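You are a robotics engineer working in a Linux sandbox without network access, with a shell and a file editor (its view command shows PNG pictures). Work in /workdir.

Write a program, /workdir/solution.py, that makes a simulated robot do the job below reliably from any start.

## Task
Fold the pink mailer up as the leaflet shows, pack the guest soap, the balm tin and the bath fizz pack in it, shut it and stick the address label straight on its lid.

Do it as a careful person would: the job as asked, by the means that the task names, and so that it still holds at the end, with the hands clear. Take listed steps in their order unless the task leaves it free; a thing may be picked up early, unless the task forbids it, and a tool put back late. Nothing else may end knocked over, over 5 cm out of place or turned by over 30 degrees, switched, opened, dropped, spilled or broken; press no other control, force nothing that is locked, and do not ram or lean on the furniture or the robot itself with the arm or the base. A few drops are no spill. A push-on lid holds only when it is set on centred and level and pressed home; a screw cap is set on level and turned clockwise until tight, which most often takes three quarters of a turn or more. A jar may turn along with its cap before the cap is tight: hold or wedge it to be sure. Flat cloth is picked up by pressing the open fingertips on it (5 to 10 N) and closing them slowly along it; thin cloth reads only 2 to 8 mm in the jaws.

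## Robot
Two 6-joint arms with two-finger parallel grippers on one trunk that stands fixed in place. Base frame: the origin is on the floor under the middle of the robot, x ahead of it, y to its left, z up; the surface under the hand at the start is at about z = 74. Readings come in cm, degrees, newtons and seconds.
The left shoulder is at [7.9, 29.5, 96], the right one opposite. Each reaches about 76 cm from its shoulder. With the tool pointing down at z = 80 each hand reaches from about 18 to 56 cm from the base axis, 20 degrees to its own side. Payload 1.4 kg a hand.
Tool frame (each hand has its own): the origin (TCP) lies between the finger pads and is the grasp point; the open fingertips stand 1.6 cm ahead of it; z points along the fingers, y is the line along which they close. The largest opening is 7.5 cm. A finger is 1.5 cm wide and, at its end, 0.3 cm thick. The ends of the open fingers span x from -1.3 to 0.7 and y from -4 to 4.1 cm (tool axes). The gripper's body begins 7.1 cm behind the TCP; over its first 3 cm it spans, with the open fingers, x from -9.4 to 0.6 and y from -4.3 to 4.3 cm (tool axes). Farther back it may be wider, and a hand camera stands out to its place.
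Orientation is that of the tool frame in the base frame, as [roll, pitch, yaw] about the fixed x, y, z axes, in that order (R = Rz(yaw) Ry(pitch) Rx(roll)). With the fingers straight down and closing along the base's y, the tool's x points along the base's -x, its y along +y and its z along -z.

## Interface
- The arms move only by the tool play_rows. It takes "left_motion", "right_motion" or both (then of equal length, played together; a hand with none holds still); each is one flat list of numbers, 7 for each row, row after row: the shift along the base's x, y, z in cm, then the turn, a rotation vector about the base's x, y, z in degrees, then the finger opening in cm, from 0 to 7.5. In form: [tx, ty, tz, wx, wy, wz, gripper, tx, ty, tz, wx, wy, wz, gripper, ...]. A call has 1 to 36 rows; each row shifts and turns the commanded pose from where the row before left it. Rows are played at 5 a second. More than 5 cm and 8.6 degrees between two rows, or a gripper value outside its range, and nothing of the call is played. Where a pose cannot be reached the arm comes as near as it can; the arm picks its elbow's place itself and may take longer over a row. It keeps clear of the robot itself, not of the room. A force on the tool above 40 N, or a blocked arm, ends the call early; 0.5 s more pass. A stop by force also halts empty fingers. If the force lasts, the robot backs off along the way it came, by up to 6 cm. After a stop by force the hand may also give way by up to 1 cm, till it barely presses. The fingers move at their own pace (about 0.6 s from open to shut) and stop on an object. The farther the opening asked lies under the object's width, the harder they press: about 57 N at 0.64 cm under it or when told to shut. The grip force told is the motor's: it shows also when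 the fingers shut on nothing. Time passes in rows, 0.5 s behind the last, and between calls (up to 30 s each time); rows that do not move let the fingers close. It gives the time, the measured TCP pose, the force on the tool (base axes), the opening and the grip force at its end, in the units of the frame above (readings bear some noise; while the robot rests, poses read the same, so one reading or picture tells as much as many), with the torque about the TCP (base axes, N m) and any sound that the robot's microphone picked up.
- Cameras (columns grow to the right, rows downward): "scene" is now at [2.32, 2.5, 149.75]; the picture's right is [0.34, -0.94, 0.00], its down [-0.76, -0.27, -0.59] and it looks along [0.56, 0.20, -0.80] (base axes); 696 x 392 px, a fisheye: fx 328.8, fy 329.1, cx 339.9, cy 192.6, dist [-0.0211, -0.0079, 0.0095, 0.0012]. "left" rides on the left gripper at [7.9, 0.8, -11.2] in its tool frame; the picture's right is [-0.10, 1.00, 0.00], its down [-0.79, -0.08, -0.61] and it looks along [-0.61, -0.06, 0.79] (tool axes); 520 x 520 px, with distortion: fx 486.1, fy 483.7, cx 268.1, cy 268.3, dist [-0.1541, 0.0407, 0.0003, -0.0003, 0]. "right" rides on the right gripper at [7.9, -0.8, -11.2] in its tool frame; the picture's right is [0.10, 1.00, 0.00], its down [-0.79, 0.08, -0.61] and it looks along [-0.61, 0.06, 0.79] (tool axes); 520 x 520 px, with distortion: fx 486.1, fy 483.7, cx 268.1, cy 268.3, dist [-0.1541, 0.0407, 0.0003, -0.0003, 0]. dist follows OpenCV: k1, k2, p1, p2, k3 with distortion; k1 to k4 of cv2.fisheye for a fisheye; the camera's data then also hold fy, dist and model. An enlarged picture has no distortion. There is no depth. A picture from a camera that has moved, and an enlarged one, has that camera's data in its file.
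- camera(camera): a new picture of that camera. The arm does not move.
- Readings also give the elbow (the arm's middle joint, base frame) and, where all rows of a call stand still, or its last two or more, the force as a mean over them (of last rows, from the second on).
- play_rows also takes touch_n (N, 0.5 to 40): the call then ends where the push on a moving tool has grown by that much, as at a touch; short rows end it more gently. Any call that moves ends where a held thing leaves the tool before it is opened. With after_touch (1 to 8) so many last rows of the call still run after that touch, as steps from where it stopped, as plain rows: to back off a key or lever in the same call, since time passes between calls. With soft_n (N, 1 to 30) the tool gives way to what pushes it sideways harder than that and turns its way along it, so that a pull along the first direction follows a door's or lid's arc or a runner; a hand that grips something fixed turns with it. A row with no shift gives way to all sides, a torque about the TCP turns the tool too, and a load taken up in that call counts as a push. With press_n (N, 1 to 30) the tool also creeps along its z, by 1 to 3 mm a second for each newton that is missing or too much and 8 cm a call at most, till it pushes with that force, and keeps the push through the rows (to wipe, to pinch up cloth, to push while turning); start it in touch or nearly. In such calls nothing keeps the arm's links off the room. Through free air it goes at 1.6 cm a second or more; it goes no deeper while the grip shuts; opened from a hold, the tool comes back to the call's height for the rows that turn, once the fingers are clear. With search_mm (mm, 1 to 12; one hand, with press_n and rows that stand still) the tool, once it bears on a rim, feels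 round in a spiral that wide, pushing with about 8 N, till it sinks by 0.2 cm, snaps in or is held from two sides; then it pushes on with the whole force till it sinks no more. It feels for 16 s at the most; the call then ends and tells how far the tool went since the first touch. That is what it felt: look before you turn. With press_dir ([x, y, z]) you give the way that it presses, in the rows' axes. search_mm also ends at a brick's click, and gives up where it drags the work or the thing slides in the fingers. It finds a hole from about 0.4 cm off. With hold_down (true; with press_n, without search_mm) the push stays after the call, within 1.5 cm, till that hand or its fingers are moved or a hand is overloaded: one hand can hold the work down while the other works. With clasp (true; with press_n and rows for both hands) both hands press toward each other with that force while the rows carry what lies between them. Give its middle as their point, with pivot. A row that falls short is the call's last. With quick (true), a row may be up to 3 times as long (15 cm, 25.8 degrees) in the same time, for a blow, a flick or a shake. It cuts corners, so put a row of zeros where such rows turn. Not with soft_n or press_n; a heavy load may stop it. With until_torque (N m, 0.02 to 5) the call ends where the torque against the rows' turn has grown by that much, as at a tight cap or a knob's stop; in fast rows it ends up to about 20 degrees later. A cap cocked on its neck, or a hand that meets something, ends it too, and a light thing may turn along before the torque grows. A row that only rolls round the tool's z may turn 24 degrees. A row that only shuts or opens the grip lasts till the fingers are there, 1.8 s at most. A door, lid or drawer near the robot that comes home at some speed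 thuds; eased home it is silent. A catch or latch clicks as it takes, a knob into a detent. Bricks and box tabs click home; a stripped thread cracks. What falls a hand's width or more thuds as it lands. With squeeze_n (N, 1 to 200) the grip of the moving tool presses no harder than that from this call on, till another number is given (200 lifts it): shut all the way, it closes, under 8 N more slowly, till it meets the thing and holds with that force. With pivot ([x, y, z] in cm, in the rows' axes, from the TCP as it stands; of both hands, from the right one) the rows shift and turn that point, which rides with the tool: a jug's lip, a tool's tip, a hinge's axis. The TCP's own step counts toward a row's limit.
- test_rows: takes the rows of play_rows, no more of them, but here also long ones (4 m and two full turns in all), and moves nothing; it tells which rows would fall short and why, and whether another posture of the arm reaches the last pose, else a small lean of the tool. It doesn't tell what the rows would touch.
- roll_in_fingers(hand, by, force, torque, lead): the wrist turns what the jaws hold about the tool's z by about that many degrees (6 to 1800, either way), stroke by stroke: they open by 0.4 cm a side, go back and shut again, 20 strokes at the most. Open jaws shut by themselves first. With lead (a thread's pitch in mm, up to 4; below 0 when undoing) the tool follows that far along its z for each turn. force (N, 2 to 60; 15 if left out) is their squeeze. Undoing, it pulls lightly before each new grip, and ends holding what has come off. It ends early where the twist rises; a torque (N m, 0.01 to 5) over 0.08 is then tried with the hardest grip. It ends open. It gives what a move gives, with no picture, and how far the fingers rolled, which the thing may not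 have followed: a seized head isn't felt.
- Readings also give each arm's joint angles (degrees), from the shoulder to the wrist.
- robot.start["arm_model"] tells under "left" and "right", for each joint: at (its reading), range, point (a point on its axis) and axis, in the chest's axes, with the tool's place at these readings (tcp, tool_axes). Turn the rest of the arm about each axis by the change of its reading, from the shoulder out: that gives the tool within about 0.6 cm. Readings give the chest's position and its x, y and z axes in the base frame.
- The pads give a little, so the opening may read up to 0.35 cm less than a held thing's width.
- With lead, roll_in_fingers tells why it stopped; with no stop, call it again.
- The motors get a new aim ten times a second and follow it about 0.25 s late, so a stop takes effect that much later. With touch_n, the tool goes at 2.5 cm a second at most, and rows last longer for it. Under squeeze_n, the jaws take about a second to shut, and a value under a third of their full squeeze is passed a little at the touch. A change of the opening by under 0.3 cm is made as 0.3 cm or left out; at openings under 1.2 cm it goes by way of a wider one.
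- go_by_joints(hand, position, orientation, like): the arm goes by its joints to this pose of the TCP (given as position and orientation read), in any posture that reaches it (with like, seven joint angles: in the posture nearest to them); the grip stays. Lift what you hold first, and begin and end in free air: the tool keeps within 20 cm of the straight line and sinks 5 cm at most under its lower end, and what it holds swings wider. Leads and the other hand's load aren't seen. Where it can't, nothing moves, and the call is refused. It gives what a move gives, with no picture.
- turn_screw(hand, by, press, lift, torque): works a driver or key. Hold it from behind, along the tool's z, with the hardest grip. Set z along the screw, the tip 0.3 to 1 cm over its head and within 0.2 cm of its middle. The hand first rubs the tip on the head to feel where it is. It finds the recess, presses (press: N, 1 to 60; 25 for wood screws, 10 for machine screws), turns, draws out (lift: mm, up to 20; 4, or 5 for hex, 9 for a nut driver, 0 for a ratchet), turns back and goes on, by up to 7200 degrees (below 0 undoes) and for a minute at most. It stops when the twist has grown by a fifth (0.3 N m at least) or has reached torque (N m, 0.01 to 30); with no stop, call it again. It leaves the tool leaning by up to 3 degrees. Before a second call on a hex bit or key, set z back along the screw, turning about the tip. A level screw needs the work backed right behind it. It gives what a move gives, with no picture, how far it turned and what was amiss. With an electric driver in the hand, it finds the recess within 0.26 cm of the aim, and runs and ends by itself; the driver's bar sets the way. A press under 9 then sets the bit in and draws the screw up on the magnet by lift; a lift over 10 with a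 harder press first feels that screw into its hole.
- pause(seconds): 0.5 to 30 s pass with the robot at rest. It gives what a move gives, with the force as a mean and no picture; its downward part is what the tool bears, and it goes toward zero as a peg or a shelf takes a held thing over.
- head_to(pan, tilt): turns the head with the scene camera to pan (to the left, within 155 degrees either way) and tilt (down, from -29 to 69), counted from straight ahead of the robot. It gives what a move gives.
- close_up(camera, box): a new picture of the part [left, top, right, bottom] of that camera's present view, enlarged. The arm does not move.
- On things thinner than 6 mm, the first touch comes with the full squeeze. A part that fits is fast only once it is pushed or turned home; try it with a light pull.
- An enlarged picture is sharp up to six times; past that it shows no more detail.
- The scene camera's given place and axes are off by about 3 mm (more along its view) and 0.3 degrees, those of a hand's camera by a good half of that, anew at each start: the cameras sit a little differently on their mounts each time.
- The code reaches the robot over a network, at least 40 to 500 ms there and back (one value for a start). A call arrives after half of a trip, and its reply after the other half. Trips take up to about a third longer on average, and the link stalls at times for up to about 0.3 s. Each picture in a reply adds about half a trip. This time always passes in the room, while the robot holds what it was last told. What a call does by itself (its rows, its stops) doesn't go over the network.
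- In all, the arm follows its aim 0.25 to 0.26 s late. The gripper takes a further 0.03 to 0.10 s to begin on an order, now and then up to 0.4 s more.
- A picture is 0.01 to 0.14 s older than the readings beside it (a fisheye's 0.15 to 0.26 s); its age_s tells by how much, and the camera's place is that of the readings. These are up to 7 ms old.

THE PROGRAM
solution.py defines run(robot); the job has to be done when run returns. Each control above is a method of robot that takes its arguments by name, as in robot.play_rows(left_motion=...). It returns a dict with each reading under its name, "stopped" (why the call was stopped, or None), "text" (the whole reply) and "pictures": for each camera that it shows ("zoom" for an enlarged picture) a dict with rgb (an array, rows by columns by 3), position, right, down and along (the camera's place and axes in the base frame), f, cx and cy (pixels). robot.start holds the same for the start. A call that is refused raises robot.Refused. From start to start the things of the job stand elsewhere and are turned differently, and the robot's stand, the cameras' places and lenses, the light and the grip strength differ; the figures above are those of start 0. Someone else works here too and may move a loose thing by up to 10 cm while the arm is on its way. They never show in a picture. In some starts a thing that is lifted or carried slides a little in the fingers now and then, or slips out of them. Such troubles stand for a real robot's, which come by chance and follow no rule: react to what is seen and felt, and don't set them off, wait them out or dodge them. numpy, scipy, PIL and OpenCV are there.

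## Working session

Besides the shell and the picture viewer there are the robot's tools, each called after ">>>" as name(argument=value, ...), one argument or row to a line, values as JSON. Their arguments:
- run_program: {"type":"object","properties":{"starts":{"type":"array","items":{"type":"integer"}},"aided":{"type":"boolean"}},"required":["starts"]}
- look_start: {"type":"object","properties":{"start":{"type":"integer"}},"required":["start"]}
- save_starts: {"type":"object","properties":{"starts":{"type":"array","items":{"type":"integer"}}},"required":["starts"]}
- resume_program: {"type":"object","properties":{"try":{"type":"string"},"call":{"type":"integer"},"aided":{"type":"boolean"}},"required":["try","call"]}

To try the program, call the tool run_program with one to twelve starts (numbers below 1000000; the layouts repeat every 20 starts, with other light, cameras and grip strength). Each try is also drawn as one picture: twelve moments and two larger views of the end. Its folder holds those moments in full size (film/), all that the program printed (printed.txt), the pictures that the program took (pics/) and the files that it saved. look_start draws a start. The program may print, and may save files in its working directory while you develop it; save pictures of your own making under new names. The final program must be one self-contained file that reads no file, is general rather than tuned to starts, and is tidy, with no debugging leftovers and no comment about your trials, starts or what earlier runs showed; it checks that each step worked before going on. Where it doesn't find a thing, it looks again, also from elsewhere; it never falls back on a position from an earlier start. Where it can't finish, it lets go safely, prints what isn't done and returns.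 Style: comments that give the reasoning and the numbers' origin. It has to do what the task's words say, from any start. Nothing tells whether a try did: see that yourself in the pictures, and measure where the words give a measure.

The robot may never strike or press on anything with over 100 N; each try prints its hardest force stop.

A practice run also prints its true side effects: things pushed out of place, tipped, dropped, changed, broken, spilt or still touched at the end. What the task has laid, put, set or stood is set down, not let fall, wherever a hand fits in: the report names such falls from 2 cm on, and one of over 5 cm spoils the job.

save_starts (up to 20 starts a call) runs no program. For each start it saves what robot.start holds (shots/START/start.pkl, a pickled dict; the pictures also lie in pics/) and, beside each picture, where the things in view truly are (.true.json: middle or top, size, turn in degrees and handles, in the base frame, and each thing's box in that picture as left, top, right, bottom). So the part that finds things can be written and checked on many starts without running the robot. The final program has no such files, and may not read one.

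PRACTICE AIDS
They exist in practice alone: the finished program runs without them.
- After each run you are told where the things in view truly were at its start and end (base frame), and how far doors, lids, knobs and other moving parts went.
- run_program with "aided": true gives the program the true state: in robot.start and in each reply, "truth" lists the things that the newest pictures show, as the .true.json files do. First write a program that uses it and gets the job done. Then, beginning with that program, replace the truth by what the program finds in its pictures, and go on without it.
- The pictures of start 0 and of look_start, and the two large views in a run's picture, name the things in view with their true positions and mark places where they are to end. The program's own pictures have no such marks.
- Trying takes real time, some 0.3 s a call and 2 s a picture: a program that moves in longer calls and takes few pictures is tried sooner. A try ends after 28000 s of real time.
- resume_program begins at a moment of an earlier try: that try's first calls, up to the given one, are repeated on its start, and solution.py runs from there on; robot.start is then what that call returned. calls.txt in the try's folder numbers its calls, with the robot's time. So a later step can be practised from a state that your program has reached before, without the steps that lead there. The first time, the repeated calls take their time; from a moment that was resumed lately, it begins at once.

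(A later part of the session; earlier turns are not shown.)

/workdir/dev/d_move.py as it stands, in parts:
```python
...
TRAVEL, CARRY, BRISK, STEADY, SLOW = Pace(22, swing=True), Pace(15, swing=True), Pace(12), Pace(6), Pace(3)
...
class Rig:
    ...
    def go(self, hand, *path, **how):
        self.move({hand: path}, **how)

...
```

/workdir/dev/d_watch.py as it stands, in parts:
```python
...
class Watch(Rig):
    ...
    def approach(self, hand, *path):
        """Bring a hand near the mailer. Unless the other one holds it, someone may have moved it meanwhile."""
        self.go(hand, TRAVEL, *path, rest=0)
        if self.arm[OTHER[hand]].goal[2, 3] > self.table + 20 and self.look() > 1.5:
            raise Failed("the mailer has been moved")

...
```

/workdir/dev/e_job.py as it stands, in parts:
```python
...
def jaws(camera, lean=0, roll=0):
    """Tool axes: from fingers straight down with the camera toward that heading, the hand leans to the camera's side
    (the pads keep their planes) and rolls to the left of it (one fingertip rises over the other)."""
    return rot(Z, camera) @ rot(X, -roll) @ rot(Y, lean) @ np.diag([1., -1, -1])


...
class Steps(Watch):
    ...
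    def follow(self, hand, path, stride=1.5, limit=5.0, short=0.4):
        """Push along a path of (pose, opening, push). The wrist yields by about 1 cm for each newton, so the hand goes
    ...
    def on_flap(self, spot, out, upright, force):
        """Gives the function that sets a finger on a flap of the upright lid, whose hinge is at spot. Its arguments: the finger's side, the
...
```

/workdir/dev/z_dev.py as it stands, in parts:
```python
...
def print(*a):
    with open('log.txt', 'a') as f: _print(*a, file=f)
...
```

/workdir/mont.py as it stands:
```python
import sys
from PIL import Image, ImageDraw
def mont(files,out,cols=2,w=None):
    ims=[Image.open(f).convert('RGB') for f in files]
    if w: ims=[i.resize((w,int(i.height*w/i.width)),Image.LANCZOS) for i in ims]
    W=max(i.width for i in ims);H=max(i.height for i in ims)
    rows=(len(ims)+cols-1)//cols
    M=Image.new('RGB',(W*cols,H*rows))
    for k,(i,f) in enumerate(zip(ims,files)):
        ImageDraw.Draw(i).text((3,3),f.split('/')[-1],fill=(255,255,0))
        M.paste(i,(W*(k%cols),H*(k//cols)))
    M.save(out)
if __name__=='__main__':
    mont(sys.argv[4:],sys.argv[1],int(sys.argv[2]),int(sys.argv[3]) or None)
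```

```bash
cd /workdir && cat dev/exp.py; cat build.sh; cat dev/z_dev.py | sed -n 1,128p | cut -c1-200
```

```text
def x_v(j,how=True): j.verbose=how
def x_q(j): j.verbose=False
def x_peek(j,hand='right',u=3,v=8,z=3,head=80,tilt=30,dist=28):
    R=aim(float(head),float(tilt),0)
    j.go(hand,TRAVEL,tool(apply(j.box,(float(u),float(v),float(z))),R,np.array([7.9,0,-11.2])+float(dist)*np.array([-.61,0,.79])),rest=2)
    j.call('camera',camera=hand)
def x_cam(j,hand): j.call('camera',camera=hand)
def x_top(j,hand='right',v=8.3):
    R=jaws(180,35); s=SIDE[hand]; p=fingertip(R,X,0)
    T=j.at((0,s*float(v),5.55),R,p); c=j.clicks
    j.go(hand,BRISK,raised(T,1.5),0,0,SLOW,T)
    for f in (5,12,18,23,28,33):
        j.go(hand,SLOW,(T,Push(-f*Z,p)),rest=2)
        if j.clicks>c+1: break
    j.call('camera',camera=hand); j.call('camera',camera=OTHER[hand])
    j.let_go(hand)
def x_park(j): j.park(*HANDS); j.look()
def x_set(j,x,y,yaw=0): j.box=level(float(x),float(y),74,float(yaw))
def x_g(j,k,v): globals()[k]=float(v)
def x_label(j):
    j.park(*HANDS); j.overview(-40,50); j.zoom((50.7,-42.9,81),9); t=j.truth['address label']; print(t); print([(n,t) for n,t in j.truth.items() if 'pink' not in n and n not in GIFTS and n!='address label'])
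    c=np.array(t['centre'])
    for p,R in (((43,-36,86),jaws(90,50)),((44,-44,86),jaws(190,55))):
        j.go('right',TRAVEL,tool(p,R),rest=2); j.call('camera',camera='right')
def x_wait(j,n=5,dt=2):
    for _ in range(int(n)): j.call('pause',seconds=float(dt)); j.snap('wait',14)
def x_take(j):
    j.box=level(44,0,j.table,28); j.angles.update({k:90 for k in PANELS})
    g=label_grip(-1, -45)
    j.verbose='own'; j.take_label(g,72); j.verbose='zoom'
    j.go('right', CARRY, raised(j.box@LABEL_SPOT,12)@pitched(g,14), rest=3)
    j.seen_at('scene',LABEL,j.arm['right'].now @ inv(g)@about((-1.5, 0, 0), Y, 7))
def x_shut(j,x=45,y=-3): j.box=level(float(x),float(y),j.table,0); j.angles.update({k:90 for k in PANELS}); [j.things.pop(g,0) for g in GIFTS]
G={'soap':'guest soap','fizz':'bath fizz pack','tin':TIN}
def x_grab(j,name):
    j.find(name)
    j.take_gift(name,*j.best([(abs(r)/8+abs(ik('left',j.gift_grip(name,j.places[name],t))[0][5])/200,(OPEN,t,r,0)) for t in range(0,360,30 if name==TIN else 180) for r in (0,6,-6)],lambda job,g:job.take_gift(name,*g)))
def x_drop(j,g,du=0,dv=0,turn=0):
    name=G[g]; x_grab(j,name)
    j.go('left',CARRY,raised(j.gift_grip(name,j.box@level(BERTHS[name][0]+float(du),BERTHS[name][1]+float(dv),CARD,float(turn))),7))
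    j.arm['left'].carried=(); j.go('left',OPEN,OPEN,squeeze_n=200); j.park('left'); j.look()
def x_tip(j,g,deg):
    name=G[g]; x_grab(j,name); deg=float(deg); arm=j.arm['left']
    def T(x,y,yaw,s): return level(x,y,j.table+4.2,yaw)@pose(rot(X,s*deg))@pose(p=-1.1*Z)@inv(j.in_hand)
    o=j.best([(abs(y-18)/10+abs(x-36)/10,(x,y,yaw,s)) for x in range(30,50,4) for y in (14,18,22) for yaw in range(-60,61,15) for s in (1,-1)],lambda job,o:job.go('left',T(*o)))
    j.go('left',CARRY,raised(T(*o),5),STEADY,T(*o)); arm.carried=()
    j.go("left",5.5,5.5,5.5,reachable('left',T(*o)@pose(p=-5*Z)),squeeze_n=200); j.park('left'); j.zoom((o[0],o[1],75),12); print(j.truth.get(name))
def x_pack(j,g):
    name=G[g]; j.until(lambda: j.packed(name), f"pack the {name}", j.pack, name, tries=3); j.things.pop(name,None); print(j.truth.get(name))
def x_flip(j):
    j.find(TIN); arm=j.arm['left']
    j.take_gift(TIN,*j.best([(0,(OPEN,t,0,22)) for t in range(0,360,15)],lambda job,g:job.take_gift(TIN,*g)))
    T=j.best([(abs(y-18)/10+abs(x-38)/10,pose(jaws(h,-62),(x,y,j.table+6.5))) for x in range(30,50,4) for y in (14,18,22) for h in range(-120,121,15)],lambda job,T:job.go('left',T))
    j.go('left',CARRY,raised(T,5),STEADY,T); arm.carried=()
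    j.go('left',OPEN,OPEN,OPEN,raised(T,6),squeeze_n=200); j.park('left'); j.zoom(T[:3,3]-4*Z,14); print(j.truth.get(TIN))
def x_roll(j,hand):
    j.look(*side_panels(hand),'front','back'); print({k:round(v) for k,v in j.angles.items() if v}); j.roll(hand)
#!/bin/bash
# build.sh "stage stage ..." [run/ck_x.pkl]
cd /workdir
cat dev/[a-z]_*.py dev/exp.py > solution.py
echo "STAGES='$1'.replace('ALL','back_ears front walls pack_all wings lid label').split(); RESUME='$2'" >> solution.py
python3 -c "import solution" && [ -n "$2" ] && python3 -c "import pickle;print('resume at call',pickle.load(open('runs/$2','rb'))['ncall'])"
true


import pickle, os, time, json, copy
np.set_printoptions(precision=2, suppress=True, linewidth=220)
_print = print; DEBUG = os.environ.get('DBG')
def print(*a):
    with open('log.txt', 'a') as f: _print(*a, file=f)
SHORT = {'front wall': 'F', 'back wall': 'B', 'lid': 'Lid', 'left outer wall': 'Lo', 'left wall top': 'Lt', 'left inner wall': 'Li', 'right outer wall': 'Ro', 'right wall top': 'Rt', 'right inner wall
         'left front ear': 'LFe', 'left back ear': 'LBe', 'right front ear': 'RFe', 'right back ear': 'RBe', 'left lid wing': 'Lw', 'right lid wing': 'Rw'}
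KNOWN = ('stops so far', 'time', 'left_', 'right_', 'chest', 'head', 'right joints', 'left joints', 'taken')
STUFF=[np.array([(x,y,z) for x,y in((27,-30),(38,-25),(62,-25),(62,-55),(27,-55)) for z in(74,81.5)]), block((28,66),(23,52),(74,77.2))]
gaps=lambda a,b: Fences(b).gaps(a)
def pname(n): return n[12:].replace(' wall', '').replace('lid wing', 'wing').replace(' flap', '')
JOB = [None]
def record(kind, view, **d):
    j = JOB[0]
    if j is None: return
    jpg = cv2.imencode('.jpg', view.rgb.astype(np.uint8)[..., ::-1], [cv2.IMWRITE_JPEG_QUALITY, 96, cv2.IMWRITE_JPEG_SAMPLING_FACTOR, cv2.IMWRITE_JPEG_SAMPLING_FACTOR_444])[1]
    with open('seen.pkl', 'ab') as f: pickle.dump(d | dict(kind=kind, n=j.ncall, stage=j.stage, jpg=jpg, view={k: v for k, v in view.__dict__.items() if k != 'rgb'}, truth=j.truth, box=j.box, angles=d
_init, _match = Likeness.__init__, match_thing
def _rec_init(self, view, wood, hiding): record('look', view, wood=wood, hiding=hiding); _init(self, view, wood, hiding)
Likeness.__init__ = _rec_init
def match_thing(view, wood, name, guess, *a, **k):
    r = _match(view, wood, name, guess, *a, **k); record('thing', view, wood=wood, name=name, guess=guess, a=a, k=k, result=r); return r
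class Dev(Job):
    ncall = 0; truth = {}; verbose = False; t = 0
    def call(self, name, **kw):
        r = Job.call(self, name, **kw)
        self.last = {k: v for k, v in r.items() if 'gripper' in k} or getattr(self, 'last', {}); self.ncall += 1; self.t = r.get('time', self.t)
        if r.get('truth'): self.truth = self.truth | {t['name']: t | {'at': self.ncall} for t in r['truth']}
        extra = [l for l in r['text'].split('\n') if not l.startswith(KNOWN) and 'of its own' not in l]
        if extra: print('   !!', self.ncall, extra)
        if name in ('close_up', 'camera'):
            with open('truths.jsonl', 'a') as f: f.write(json.dumps([self.ncall, sorted(os.listdir('pics'))[-1], r.get('truth')]) + '\n')
        if name == 'play_rows':
            with open('arms.pkl', 'ab') as f: pickle.dump((self.ncall, {h: dict(a.__dict__) for h, a in self.arm.items()}, getattr(self, 'box', None), {k: v for k, v in self.__dict__.items() if k in (
            moved = [h for h in HANDS if h + '_motion' in kw]
            if self.verbose == 'own': self.call('camera', camera=moved[0])
            if self.verbose == 'other': self.call('camera', camera=OTHER[moved[0]])
            if self.verbose == 'zoom': self.zoom(apply(self.arm[moved[0]].now, TIP), 12)
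            if self.verbose: self.show(moved)
        return r
    worst = {}
    def dev_check(self, hands):
        P = {h: arm_parts(h, a.q, a.grip) for h, a in self.arm.items()}
        def note(k, g):
            if g.min() < self.worst.get(k, (99,))[0]: self.worst[k] = (round(float(g.min()), 1), [int(i) for i in np.unravel_index(g.argmin(), g.shape)], self.ncall + 1)
        note('hands', gaps(P['left'], P['right']))
        C = {h: arm_parts(h, ik(h, hands[h][1] if h in hands else a.sent)[0], a.grip) for h, a in self.arm.items()}
        note('cmd hands', gaps(C['left'], C['right']))
        for h in hands:
            q = self.arm[h].q
            note('cmd trunk', gaps(C[h], TRUNK)[:, 0])
            note('trunk', gaps(P[h], TRUNK)[:, 0]); note('table', np.array([p[:, 2].min() - 74 + 9 * (k < 4) for k, p in enumerate(P[h])]))
            if self.box is not None: note('card', gaps(P[h], list(panel_bodies(self.box, self.angles).values())) + 9 * (np.arange(len(P[h])) < 2)[:, None])
            note('stuff', gaps(P[h], list(self.things.values()) or TRUNK))
            note('joint', np.minimum(q - LOW, HIGH - q))
    def show(self, hands=(), tag=''):
        s = f'{self.ncall} {tag}'
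        for h in hands:
            a = self.arm[h]; Bi = inv(self.box)
            P = TIP + a.push[3:]; p = apply(Bi @ a.now, P)
            s += f' {h[0]}{p.round(1)} e{(p - apply(Bi @ a.goal, P)).round(1)} r{(self.box[:3, :3].T @ between(a.goal, a.now)[3:]).round().astype(int)} f{(self.box[:3, :3].T @ a.load()).round(1)} w{a.
        m = self.truth.get('pink mailer'); b = ''
        if m: b += f" box{apply(inv(self.box), m['centre']).round(1)} {m['yaw'] + 90 - yaw_of(self.box):.0f}/{m['tilt']}"
        b += ' ' + ' '.join(f"{SHORT.get(n[12:], n[12:])}{'=' if t.get('at') == self.ncall else '~'}{t['now']:.0f}" for n, t in sorted(self.truth.items()) if abs(t.get('now', 0)) > 2.5)
        t = self.truth.get('address label')
        if t and t['at'] == self.ncall and t['centre'][2] != 81.5: b += f" label{t['centre']} {t['yaw'] + 90}/{t['tilt']} {t['foot_top_z']}"
        for n in GIFTS:
            t = self.truth.get(n); p = t and apply(inv(self.true_box()), t['centre'])
            if t and t['at'] == self.ncall and (abs(p[1]) < 9 or p[2] > 3) and not self.angles['left wing'] > 9: b += f" {n.split()[1]}{p.round(1)}/{t['tilt']}"
        if tag or b != getattr(self, 'shown', ''): s += b
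        self.shown = b
        print(' '.join(s.split()))
    def true_box(self):
        m = self.truth['pink mailer']; return level(*m['centre'][:2], self.table, m['yaw'] + 90)
    def look(self, *loose, **k):
        self.loose = loose; far = Job.look(self, *loose, **k)
        if 'pink mailer' in self.truth:
            e = between(self.true_box(), self.box)[[0, 1, 5]]; self.e0 = getattr(self, 'e0', e)
            bad = [f"{k}:{t['now']:.0f}>{self.angles[k]:.0f}" for n, t in self.truth.items() if (k := pname(n)) in PANELS and t['at'] == self.ncall and abs(t['now'] - self.angles[k]) > (5 if k in loos
            if bad or np.linalg.norm((e - self.e0) / (1, 1, 4)) > .55: print('   SEE', self.ncall, (e - self.e0).round(1), *bad)
            self.show(tag='@ ' + sorted(os.listdir('pics'))[-1][:3])
        else: print(self.ncall, '@', sorted(os.listdir('pics'))[-1][:3], f'box{self.box[:2, 3].round(1)} {yaw_of(self.box):.0f}', *(f"{''.join(w[0] for w in k.title().split())}={self.angles[k]:.0f}" f
        return far
    def seen_at(self, hand, name, expected):
        T = Job.seen_at(self, hand, name, expected); print('   confirm', self.ncall, name.split()[1], T if T is None else between(expected, T)[[0, 1, 2, 5]].round(1)); return T
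    def snap(self, tag='', radius=19):
        self.zoom(apply(self.box, (2, 0, 4)), radius); self.show(tag='@' + tag + ' ' + sorted(os.listdir('pics'))[-1][:3])
    def save(self, tag):
        pickle.dump({k: v for k, v in self.__dict__.items() if k not in ('robot', 'arm', 'scene')} | {'_arm': {h: a.__dict__ for h, a in self.arm.items()}, '_scene': self.scene.__dict__}, open(f'ck_{t
        print(f'== {tag} done: call {self.ncall} t {self.t}'); self.worst.clear()
    def load(self, f):
        d = pickle.load(open(f, 'rb'))
        for h, a in d.pop('_arm').items(): self.arm[h].__dict__.update(a); self.arm[h].push = np.r_[self.arm[h].push, 0, 0, 0][:6]
        self.scene = View.__new__(View); self.scene.__dict__.update(d.pop('_scene'))
        self.__dict__.update(d)
        if hasattr(self.arm['left'], 'give'):
            from types import SimpleNamespace as NS
            c = pickle.load(open('/workdir/cal.pkl', 'rb'))[int(re.search(r'start(\d+)', f)[1])]
            for a in self.arm.values(): del a.give
            D = self.adjust(c['blank'], NS(**c['above'], view=NS(T=c['above']['T'])), [(self.arm[h], q, w, o, NS(**s)) for h, q, w, o, s in c['sights']]) @ inv(c['blank'])
            self.box = D @ self.box; self.places = {k: D @ T for k, T in self.places.items()}; self.__dict__.pop('e0', 0)
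            for h, a in self.arm.items(): a.q = ik(h, a.now)[0]

def run(robot):
    j = JOB[0] = Dev(robot)
    if RESUME: j.load('/workdir/runs/' + RESUME)
    try:
        for st in STAGES:
            name, *args = st.split(':'); j.stage = st
            globals()[name](j, *args) if name.startswith('x_') else getattr(j, name)(*args)
            j.save(st.replace(':', '_'))
    except Exception:
        import traceback; L = traceback.format_exc().splitlines(); print(L[-1], *[l.split()[-1] for l in L if l.startswith('  File')][1:])
        if j.box is not None: j.snap('fail')
    robot.head_to(pan=150, tilt=0)

VS = {}
def V(value, lo, hi):
    import sys; f = sys._getframe(1)
    return VS.setdefault((f.f_code.co_name, f.f_lineno, f.f_lasti), [value, lo, hi])[0]

def _load(self):
    lag = ik(self.hand, self.sent)[0] - self.q_read - self.bias - self.friction * self.way
    J = jacobian(self.hand, self.q_read, TIP + self.push[3:])[:3].T
    return np.linalg.lstsq(J / (STIFFNESS * self.friction)[:, None], lag / self.friction, rcond=None)[0]
Arm.load = _load
```

```bash
cd /workdir && cat dev/d_move.py | sed -n 1,300p
```

```text
# ---- Moving ----------------------------------------------------------------------------------------------------------------------------------------

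TIP = np.array([0, 0, 1.6])
OPEN = 7.5
# N m for each degree that a joint lags behind its aim, from the force readings against that lag.
STIFFNESS = np.radians([80, 80, 80, 10, 10, 10])


class Push:
    """An item of a path: the force (base axes) that a point of the tool is to exert from there on."""

    def __init__(self, force=(0, 0, 0), point=TIP):
        self.force, self.point = np.r_[force, np.subtract(point, TIP)], point


class Pace:
    """An item of a path: the fingertips' speed (cm/s) from there on. With swing the arm finds its own way round obstacles."""

    def __init__(self, speed, swing=False):
        self.speed, self.swing = speed, swing


TRAVEL, CARRY, BRISK, STEADY, SLOW = Pace(22, swing=True), Pace(15, swing=True), Pace(12), Pace(6), Pace(3)


class Failed(Exception):
    """A step did not work."""


def tool(p, R, point=TIP):
    """The TCP pose that puts a point of the tool at p."""
    return pose(R, np.asarray(p, float) - R @ point)


def rows_needed(hand, a, b, speed):
    """At 5 rows a second, for fingertips that go at that speed (cm/s); no joint turns by more than 7 degrees a row."""
    way = np.linalg.norm(apply(fk(hand, b), TIP) - apply(fk(hand, a), TIP))
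    return int(np.ceil(max(way / speed * 5, abs(b - a).max() / min(7, speed * 1.2)) - 1e-6))


def straight(hand, start, end, count):
    """Joint angles that take the fingertips along a straight line."""
    a, b = (fk(hand, q) @ pose(p=TIP) for q in (start, end))
    line = np.linspace(start, end, count + 1)[1:]
    for k in range(count - 1):
        q, margin = ik(hand, blend(a, b, (k + 1) / count) @ pose(p=-TIP))
        if margin > 0 and abs(q - line[k]).max() < 45:
            line[k] = q
    return line


def slack(q, way):
    """How far the joints stand off their readings: shoulder and wrist sag with their level reach, and the unloaded joints have play."""
    upper, fore, hand = np.cos(np.radians([90 - q[1], q[1] + q[2] - 90 - FORE_BEND, q[1] + q[2] + q[3] - 90]))
    return np.array([0, 0.33 * upper + 0.2 * fore, 0, 1.4 * hand, 0, 0]) - way * (0.13, 0.1, 0, 0, 0.15, 0.13)


class Arm:
    """One arm: q, grip and push are what is wanted, sent is the commanded pose, way is the side (-1 to 1) toward which each joint last moved. The
    errors of joints (offset), shoulder (stand) and camera (mount) and the joints' lags (bias, friction) are found by calibrating."""

    spring, carried, adrift = np.zeros(6), (), False

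    def __init__(self, hand, reply):
        self.hand = hand
        self.sent = read_pose(hand, reply)
        self.q = ik(hand, self.sent)[0]
        self.grip = OPEN
        self.offset, self.stand, self.mount = np.zeros(6), np.eye(4), np.eye(4)
        self.way = np.zeros(6)
        self.friction = np.array([0.35, 1.5, 1.0, 1.0, 0.9, 0.65])
        self.bias = np.array([0, -0.3, 0.1, -0.2, 0, 0])
        self.push = Push().force
        self.note(reply)

    def note(self, reply):
        self.read = read_pose(self.hand, reply)
        self.q_read = ik(self.hand, self.read)[0]
        self.width, self.squeeze, self.joints = (reply[self.hand + key] for key in ("_width", "_gripper_force", "_joint angles"))

    def motors(self, q):
        """The readings at which the real arm puts its tool where the ideal one does at q."""
        q = ik(self.hand, inv(self.stand) @ fk(self.hand, q))[0]
        return q - self.offset - slack(q, self.way)

    @property
    def goal(self):
        return fk(self.hand, self.q)

    @property
    def now(self):
        """Where the tool really is."""
        return self.stand @ fk(self.hand, self.q_read + self.offset + slack(self.q_read, self.way))

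    @property
    def parts(self):
        return arm_parts(self.hand, ik(self.hand, self.now)[0], self.width)

    @property
    def aimed_parts(self):
        """The arm as it is commanded: the robot checks that against itself, though a push keeps the real arm short of it."""
        return arm_parts(self.hand, self.motors(self.q) + self.yielding(self.q, self.push), self.grip)

    def yielding(self, q, push):
        """By how many degrees the joints give way under a push."""
        return jacobian(self.hand, q, TIP + push[3:])[:3].T @ push[:3] / STIFFNESS

    def command(self, q, push):
        """The pose to command: each joint is aimed past q by its friction and by what the push makes it yield. A lasting hard push eases the
        friction."""
        spring = self.yielding(q, push)
        turn = spring - self.spring if np.allclose(q, self.q) else q - self.q
        self.way = 0.5 * self.way if push[2] < -6 and np.allclose(turn, 0) else np.clip(self.way + turn / 0.15, -1, 1)
        self.q, self.push, self.spring = q, push, spring
        aimed = np.clip(self.motors(q) + self.bias + self.friction * self.way + spring, LOW + 0.3, HIGH - 0.3)
        return fk(self.hand, aimed)


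class Rig:
    """The robot: its moves, pictures and calibration."""

    def __init__(self, robot):
        self.robot = robot
        self.arm = {hand: Arm(hand, robot.start) for hand in HANDS}
        self.table, self.scene_mount, self.elbow_room = 74.0, np.eye(4), 1.8
        self.clicks, self.rolled, self.laid, self.guise = 0, (), frozenset(), {name: name for name in BODIES}
        self.box = self.board = self.head = self.holder = self.label_held = None
        self.angles, self.things, self.places, self.wood = dict.fromkeys(PANELS, 0.0), {}, {}, {}

    def call(self, name, **arguments):
        try:
            reply = getattr(self.robot, name)(**arguments)
        except self.robot.Refused as why:
            raise Failed(f"{name} was refused: {why}") from why
        self.clicks += sum(line.count("click") for line in reply["text"].splitlines() if line.startswith("heard"))
        if "left_position" in reply:
            for arm in self.arm.values():
                arm.note(reply)
        return reply

    def sampled(self, hand, path, speed, swing):
        """Joint angles, opening and push, one for each row, along a path. Its items are poses, openings, pushes
        and paces; those in one tuple are reached together."""
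        arm = self.arm[hand]
        q, grip, push, out = arm.q, arm.grip, arm.push, []
        for item in path:
            end, width, force, n = q, grip, push, 0
            for goal in item if isinstance(item, tuple) else [item]:
                if isinstance(goal, Pace):
                    speed, swing = goal.speed, goal.swing
                elif isinstance(goal, Push):
                    force = goal.force
                    n = max(n, 1, np.linalg.norm((force - push)[:3]) / 6)
                elif np.isscalar(goal):
                    width, n = goal, max(n, 1)
                else:
                    end, margin = ik(hand, goal)
                    if margin < -2.5:
                        raise Failed(f"the {hand} hand cannot reach {goal[:3, 3].round(1)}")
            if swing and end is not q:
                corners = self.route(hand, q, end, max(grip, width))
                line = np.concatenate([np.linspace(a, b, rows_needed(hand, a, b, speed) + 1)[1:] for a, b in zip(corners, corners[1:])])
            else:
                line = straight(hand, q, end, max(int(np.ceil(n)), rows_needed(hand, q, end, speed)))
            for k, step in enumerate(line):
                t = (k + 1) / len(line)
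                out.append((step, grip + t * (width - grip), push + t * (force - push)))
            q, grip, push = end, width, force
        return out

    def obstacles(self, hand):
        other = self.arm[OTHER[hand]]
        card = list(panel_bodies(self.box, self.angles).values()) if self.box is not None else []
        return [*TRUNK, block((0, 99), (-99, 99), (60, self.table)), *card, *self.things.values(), *arm_parts(other.hand, other.q, other.grip)]

    def route(self, hand, start, end, width):
        """Corners of a way through free air, in joint angles: the direct one, or else ever wider detours and variations of the best so far,
        till one is clear."""
        fences, rng = Fences(self.obstacles(hand)), np.random.default_rng(0)

        def room(q):
            return fences.gaps(arm_parts(hand, q, width) + [apply(fk(hand, q), body) for body in self.arm[hand].carried])

        # Each part keeps 2 cm from each obstacle, or the gap that it has at the way's ends.
        needed, best = np.minimum(2, np.minimum(room(start), room(end))) - 0.3, (-np.inf, None)
        for count in range(240):
            if count > 40 and count % 2 and len(best[1]) > 2:
                spread, stops = 4, best[1][1:-1]
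            else:
                spread, stops = 2 + count / 16, [start + t * (end - start) for t in sorted(rng.random(2 if count else 0))]
            corners = [start, end]
            for stop in stops:
                via, margin = ik(hand, pose(p=spread * (rng.normal(size=3) * 0.6 + 0.4 * Z)) @ fk(hand, stop))
                corners[-1:] = [via, end] if margin > 2 else [end]
            worst = np.inf
            for q in rng.permutation(np.concatenate([np.linspace(a, b, rows_needed(hand, a, b, 9) + 2) for a, b in zip(corners, corners[1:])])):
                worst = min(worst, (room(q) - needed).min())
                if worst < best[0]:
                    break
            else:
                best = worst, corners
                if worst >= 0:
                    break
        if best[0] < 0: G = np.array([room(q) - needed for q in np.concatenate([np.linspace(a, b, 20) for a, b in zip(best[1], best[1][1:])])]); k, i, j = np.unravel_index(G.argmin(), G.shape); print('   route', hand, round(best[0], 1), f'{k}/{len(G)} part {i}', (['trunk'] * 3 + ['table'] + list(PANELS) + list(self.things) + ['arm'] * 20)[j], needed[i, j].round(1), fk(hand, start)[:3, 3].round(), fk(hand, end)[:3, 3].round())  #dev
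        return best[1]

    def move(self, paths, speed=6.0, swing=False, rest=1, **options):
        """Play paths ({hand: items}) together, then rest for some rows. Openings under 1.2 cm would go by way of a wider one, so they mean shut."""
        steps, rows = {hand: self.sampled(hand, path, speed, swing) for hand, path in paths.items()}, []
        for hand in paths:
            if self.arm[hand].adrift:
                self.command_anew(hand, self.arm[hand].read)
        for k in range(max(map(len, steps.values())) + rest):
            rows.append({})
            for hand, step in steps.items():
                arm = self.arm[hand]
                q, arm.grip, push = step[min(k, len(step) - 1)]
                rows[-1][hand] = arm.command(q, push), arm.grip * (arm.grip >= 1.2)
            self.dev_check({hand: (0, T) for hand, (T, _) in rows[-1].items()})  #dev
        self.play(rows, **options)

    def short_steps(self, rows):
        """The rows, with others put between them where a step is over the limit of 5 cm or 8.6 degrees."""
        before, out = {hand: arm.sent for hand, arm in self.arm.items()}, []
        for row in rows:
            parts = 1 + int(max((np.linalg.norm(between(before[hand], T).reshape(2, 3), axis=1) / (4.9, 8.5)).max() for hand, (T, _) in row.items()))
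            out += [{hand: (blend(before[hand], T, (n + 1) / parts), width) for hand, (T, width) in row.items()} for n in range(parts)]
            before = {hand: T for hand, (T, _) in row.items()}
        return out

    def play(self, rows, **options):
        """Send rows ({hand: (commanded pose, opening)}). A call that ends early leaves the commanded poses unknown, so they are set anew."""
        while rows:
            rows = self.short_steps(rows)
            count = -(-len(rows) // -(-len(rows) // 36))
            motions = {hand + "_motion": [] for hand in rows[0]}
            for row in rows[:count]:
                for hand, (T, width) in row.items():
                    motions[hand + "_motion"] += [*between(self.arm[hand].sent, T).tolist(), float(width)]
                    self.arm[hand].sent = T
            reply = self.call("play_rows", **motions, **options)
            short = re.search(r"\(row (\d+): ([^;]*); short by ([\d.]+) cm", reply["text"])
            gave = re.search(r"stopped in row (\d+).*the held thing left", reply["text"])
            # A joint has just grazed its stop: carry on from that row.
            if short and not reply["stopped"] and "meet" not in short[2] and float(short[3]) < 0.3:
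                count = int(short[1])
                for hand, (T, _) in rows[count - 1].items():
                    self.command_anew(hand, T)
            elif reply["stopped"] or "out of reach" in reply["text"]:
                wanted = {hand: (arm.sent, arm.grip) for hand, arm in self.arm.items()}
                for hand, arm in self.arm.items():
                    self.command_anew(hand, arm.read)
                if not gave or any(len(arm.carried) for arm in self.arm.values()):
                    for arm in self.arm.values():
                        arm.q, arm.way, arm.push = ik(arm.hand, arm.now)[0], np.zeros(6), Push().force
                    # Where the robot shies at its own body, later plans leave it more room.
                    self.elbow_room += 0.5 * ("the robot's body" in reply["text"])
                    raise Failed("a move ended early: " + str(reply["stopped"] or short and short[2]))
                # A flap that gives way between the jaws is taken for a dropped thing: carry on from that row.
                count = min(count, int(gave[1]))
                self.play([wanted | rows[count - 1]])
            rows = rows[count:]

    def command_anew(self, hand, T):
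        """Rows are relative, so an absolute move to about the present pose ties the commanded pose down. In a tight spot the robot refuses that,
        and it is made up for before a later move."""
        arm = self.arm[hand]
        arm.sent, arm.adrift = T, False
        try:
            self.call("go_by_joints", hand=hand, position=T[:3, 3].tolist(), like=list(arm.joints),
                      orientation=Rot.from_matrix(T[:3, :3]).as_euler("xyz", degrees=True).tolist())
        except Failed:
            arm.sent, arm.adrift = arm.read, True

    def go(self, hand, *path, **how):
        self.move({hand: path}, **how)

    def zoom(self, middle, radius):
        """An enlarged scene picture of a ball of that radius."""
        spokes = np.array([self.scene.T[:3, k] * s for k in (0, 1) for s in (1, -1)])
        px = self.scene.project(np.asarray(middle) + radius * spokes)
        size = np.array(self.scene.rgb.shape[1::-1])
        box = np.r_[np.clip(px.min(0), 0, size - 20), np.clip(px.max(0), 20, size)]
        view = View(self.call("close_up", camera="scene", box=[int(b) for b in box])["pictures"]["zoom"])
        view.T = view.T @ self.scene_mount
        return view

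    def overview(self, pan=0, tilt=58):
        if self.head != (pan, tilt):
            self.head = pan, tilt
            self.call("head_to", pan=pan, tilt=tilt)
            self.call("pause", seconds=0.5)
        self.scene = View(self.call("camera", camera="scene")["pictures"]["scene"])
        self.scene.T = self.scene.T @ self.scene_mount
        return self.scene

    def hand_view(self, hand):
        arm = self.arm[hand]
```

```bash
cd /workdir && cat >> dev/exp.py <<'E'
def x_tuck(j,share=1.2,fx=1.3,bend=0):
    share=float(share); bend=float(bend)
    s = j.on_flap((21.96, -3.8, 0), Z, jaws(-90, 48), (float(fx), 0, -4)); start=j.angles['tuck']; print('lid',j.angles['lid'],'tuck',start)
    turn = min(78, start + 10)
    j.approach('right', s(X, start - 12, min(78, start + 24), 4, 0, 7.5)); print('lid',j.angles['lid'])
    j.verbose='zoom'
    for it in ([s(X, start - 35, turn, 4, 0, 3.4)], [s(X, start, turn, 0, 0, 2.8), 0, 0], *([s(X, a, a, 0, share, 2.8, bend)] for a in np.linspace(min(78, start + 15), 78, 4)), [s(X, 80, 78, 3, 0.8, 3, bend), 3]):
        j.go('right', STEADY, *it, rest=0)
    j.follow('right', [s(X, a, 78, 3, 1, 3, bend) for a in range(90, 123, 4)], limit=2, short=.75)
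    j.go("right", s(X, 122, 78, 3, 1.12, 3, bend)); j.verbose=True
E
./build.sh "x_tuck" 146_start99/ck_wings.pkl
```

```text
resume at call 337
```

>>> resume_program(
  try="146_start99",
  call=337,
  aided=true,
)

```text
start 99: the program ran to its end; ended at 733 s after 31 calls; force stops 0; side effects: gift box flap is still touched; picture: runs/147_start99/film.png
truly, at the start (base frame, cm): pink mailer middle [41.0, -3.0, 74.1], turned -110.0 degrees; guest soap middle [62.7, 36.0, 75.9], turned 119.0 degrees; pink mailer inside top [41.4, -3.2, 74.3], turned -110.0 degrees; balm tin middle [55.9, 32.2, 75.8], turned 119.0 degrees; bath fizz pack middle [49.1, 28.5, 76.0], turned 119.0 degrees; address label middle [44.6, -40.4, 81.5], turned -69.0 degrees; pink mailer right front ear middle [29.6, -10.6, 74.1], turned to -0.0 degrees (shut 90.0, open 0.0); pink mailer front wall middle [33.2, -0.2, 74.1], turned to 0.0 degrees (shut 90.0, open 0.0); pink mailer right outer wall middle [37.1, -13.9, 74.1], turned to -0.0 degrees (shut 90.0, open 0.0); pink mailer right wall top middle [36.1, -16.7, 74.1], turned to 0.0 degrees (shut 90.0, open 0.0); pink mailer right inner wall middle [35.1, -19.4, 74.1], turned to 0.0 degrees (shut 90.0, open 0.0); pink mailer left front ear middle [37.0, 10.0, 74.1], turned to -0.0 degrees (shut 90.0, open 0.0); pink mailer right back ear middle [44.9, -16.1, 74.1], turned to 0.0 degrees (shut 90.0, open 0.0); pink mailer back wall middle [48.8, -5.9, 74.1], turned to -0.0 degrees (shut 90.0, open 0.0); pink mailer left outer wall middle [44.9, 7.8, 74.1], turned to -0.0 degrees (shut 90.0, open 0.0); pink mailer left wall top middle [45.9, 10.6, 74.1], turned to 0.0 degrees (shut 90.0, open 0.0)
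truly, at the end (base frame, cm): pink mailer middle [46.0, 2.7, 74.1], turned -89.0 degrees; guest soap middle [49.1, 0.4, 75.4], turned 93.0 degrees; pink mailer inside top [46.4, 2.7, 74.3], turned -89.0 degrees; balm tin middle [44.7, 0.3, 75.3], turned 118.0 degrees; bath fizz pack middle [46.3, 6.2, 75.5], turned -176.0 degrees; pink mailer tuck flap middle [46.6, 2.7, 90.5], turned to 64.8 degrees (shut 90.0, open 0.0); pink mailer right lid wing middle [48.5, -5.2, 84.4], turned to 85.3 degrees (shut 90.0, open 0.0); pink mailer lid middle [50.2, 2.7, 84.8], turned to 14.4 degrees (shut 90.0, open 0.0); pink mailer right outer wall middle [46.1, -6.2, 76.8], turned to 89.6 degrees (shut 90.0, open 0.0); pink mailer left lid wing middle [48.2, 10.5, 84.4], turned to 85.8 degrees (shut 90.0, open 0.0); pink mailer back wall middle [51.6, 2.8, 76.8], turned to 90.1 degrees (shut 90.0, open 0.0); pink mailer front wall middle [40.3, 2.6, 76.8], turned to 89.4 degrees (shut 90.0, open 0.0); pink mailer left wall top middle [45.8, 11.2, 79.5], turned to 81.2 degrees (shut 90.0, open 0.0); pink mailer left inner wall middle [45.8, 10.8, 77.0], turned to 97.9 degrees (shut 90.0, open 0.0); pink mailer left outer wall middle [45.8, 11.5, 76.8], turned to 89.5 degrees (shut 90.0, open 0.0); pink mailer left front ear middle [42.6, 11.1, 76.7], turned to 89.5 degrees (shut 90.0, open 0.0)
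truly, parts that move: pink mailer right front ear turns from 90 (shut) to 0 (open) degrees: -0 at the start, -21.5 to 166.5 on the way, 89.5 at the end; pink mailer front wall turns from 90 (shut) to 0 (open) degrees: 0 at the start, 0 to 144 on the way, 89.4 at the end; pink mailer right outer wall turns from 90 (shut) to 0 (open) degrees: -0 at the start, -1.5 to 90.5 on the way, 89.6 at the end; pink mailer right wall top turns from 90 (shut) to 0 (open) degrees: 0 at the start, -0.7 to 89.6 on the way, 79.7 at the end; pink mailer right inner wall turns from 90 (shut) to 0 (open) degrees: 0 at the start, -0.6 to 102.2 on the way, 99.4 at the end; pink mailer left front ear turns from 90 (shut) to 0 (open) degrees: -0 at the start, -21.5 to 170.6 on the way, 89.5 at the end; pink mailer right back ear turns from 90 (shut) to 0 (open) degrees: 0 at the start, 0 to 169.4 on the way, 89.5 at the end; pink mailer back wall turns from 90 (shut) to 0 (open) degrees: -0 at the start, -0 to 90.1 on the way, 90.1 at the end
```

```bash
cd /workdir && cat > LL <<'E'
#!/bin/bash
sed -E 's/ (B|F|LBe|LFe|Li|Lo|Lt|RBe|RFe|Ri|Ro|Rt|Lw|Rw)[=~][0-9]+//g' runs/$1/log.txt | cut -c1-180
E
chmod +x LL; ./LL 147_start99; ls runs/147_start99/pics | grep png | tr '\n' ' '; python3 mont.py pics/m.png 5 330 $(ls runs/147_start99/pics/*.png | tail -15)
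```

```text
lid 6.5 tuck 0.0
338 r[ 6.2 -3.7 23.6] e[-0.2 0.1 -0.1] r[0 1 0] f[ 1.4 0.5 -0.1] w4.0/0 box[-0.4 -0. 0.1] -0/0 Lid=4
339 @ 387 box[-0.4 -0. 0.1] -0/0 Lid=4
lid 6.5
341 r[ 7. -3.7 19.3] e[0.2 0.1 0.1] r[ 0 -1 0] f[-0.7 -0.7 0.8] w4.0/0
343 r[ 4.4 -3.7 19. ] e[-0.5 0.1 -0.2] r[0 1 0] f[ 0.8 0. -0. ] w0.2/57 box[-0.1 -0.1 0.2] -0/1 Lid=5 tuck flap=3
345 r[ 3.6 -3.8 18.6] e[-0.5 0. -0.5] r[0 2 0] f[ 2.8 0.5 -5.4] w0.2/57 box[-0.1 -0. 0.1] -0/0 Lid=9 tuck flap=5
347 r[ 1.9 -3.9 18. ] e[-1.3 -0.1 -0.7] r[0 4 0] f[ 7. 3.4 -7.8] w0.2/57 box[-0.1 -0.1 0.2] -0/0 Lid=14 tuck flap=19
349 r[ 2. -3.8 17.4] e[-0.5 0. -0.6] r[0 2 1] f[ 4.7 1.7 -5.1] w0.2/57 box[-0.1 -0.1 0.3] -0/1 Lid=10 tuck flap=47
351 r[ 1.9 -3.8 16.4] e[-0.1 0. -0.5] r[0 2 0] f[-0.2 -1.3 -3.3] w0.2/57 box[-0.1 -0. 0.2] -0/1 Lid=9 tuck flap=70
353 r[ 1.9 -4.1 16.2] e[ 0. -0.3 -0.7] r[-1 2 0] f[-0.2 -0.4 -1.9] w3.1/1 box[-0.1 -0.1 0.1] -0/0 Lid=14 tuck flap=61
355 r[ 1.9 -4.1 16.1] e[ 0. -0.3 -0.3] r[-1 1 -1] f[ 0.8 0.1 -3.1] w3.1/1 box[-0.1 -0.1 0.1] -0/0 Lid=14 tuck flap=62
357 r[ 2.5 -3.8 15.9] e[0.2 0. 1.1] r[ 1 -1 0] f[ 1.3 0.2 -4.2] w3.1/2 box[ 0. -0. 0.1] -0/0 Lid=14 tuck flap=64
359 r[ 2.5 -3.8 15.8] e[ 0.2 -0. 1. ] r[ 1 -1 0] f[ 1.7 0.3 -5.2] w3.1/4 box[ 0. -0. 0.1] -0/0 Lid=14 tuck flap=65
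361 r[ 2.5 -3.8 15.7] e[0.2 0. 0.9] r[ 1 -1 0] f[ 2. 0.2 -6. ] w3.1/3
363 r[ 2.5 -3.8 15.7] e[0.2 0. 0.9] r[ 1 -1 0] f[ 2.1 0.2 -6.4] w3.1/3
365 r[ 2.4 -3.8 15.6] e[0.2 0. 0.8] r[ 1 -1 0] f[ 2.2 0.3 -6.4] w3.1/3
367 r[ 2.5 -3.8 15.8] e[ 0.3 -0. 1. ] r[ 1 -1 0] f[ 1.2 0.1 -5. ] w3.1/3
== x_tuck done: call 367 t 730.3
385_zoom.png 387_zoom.png 389_zoom.png 391_zoom.png 393_zoom.png 395_zoom.png 397_zoom.png 399_zoom.png 401_zoom.png 403_zoom.png 405_zoom.png 407_zoom.png 409_zoom.png 411_zoom.png 413_zoom.png 415_zoom.png 
```

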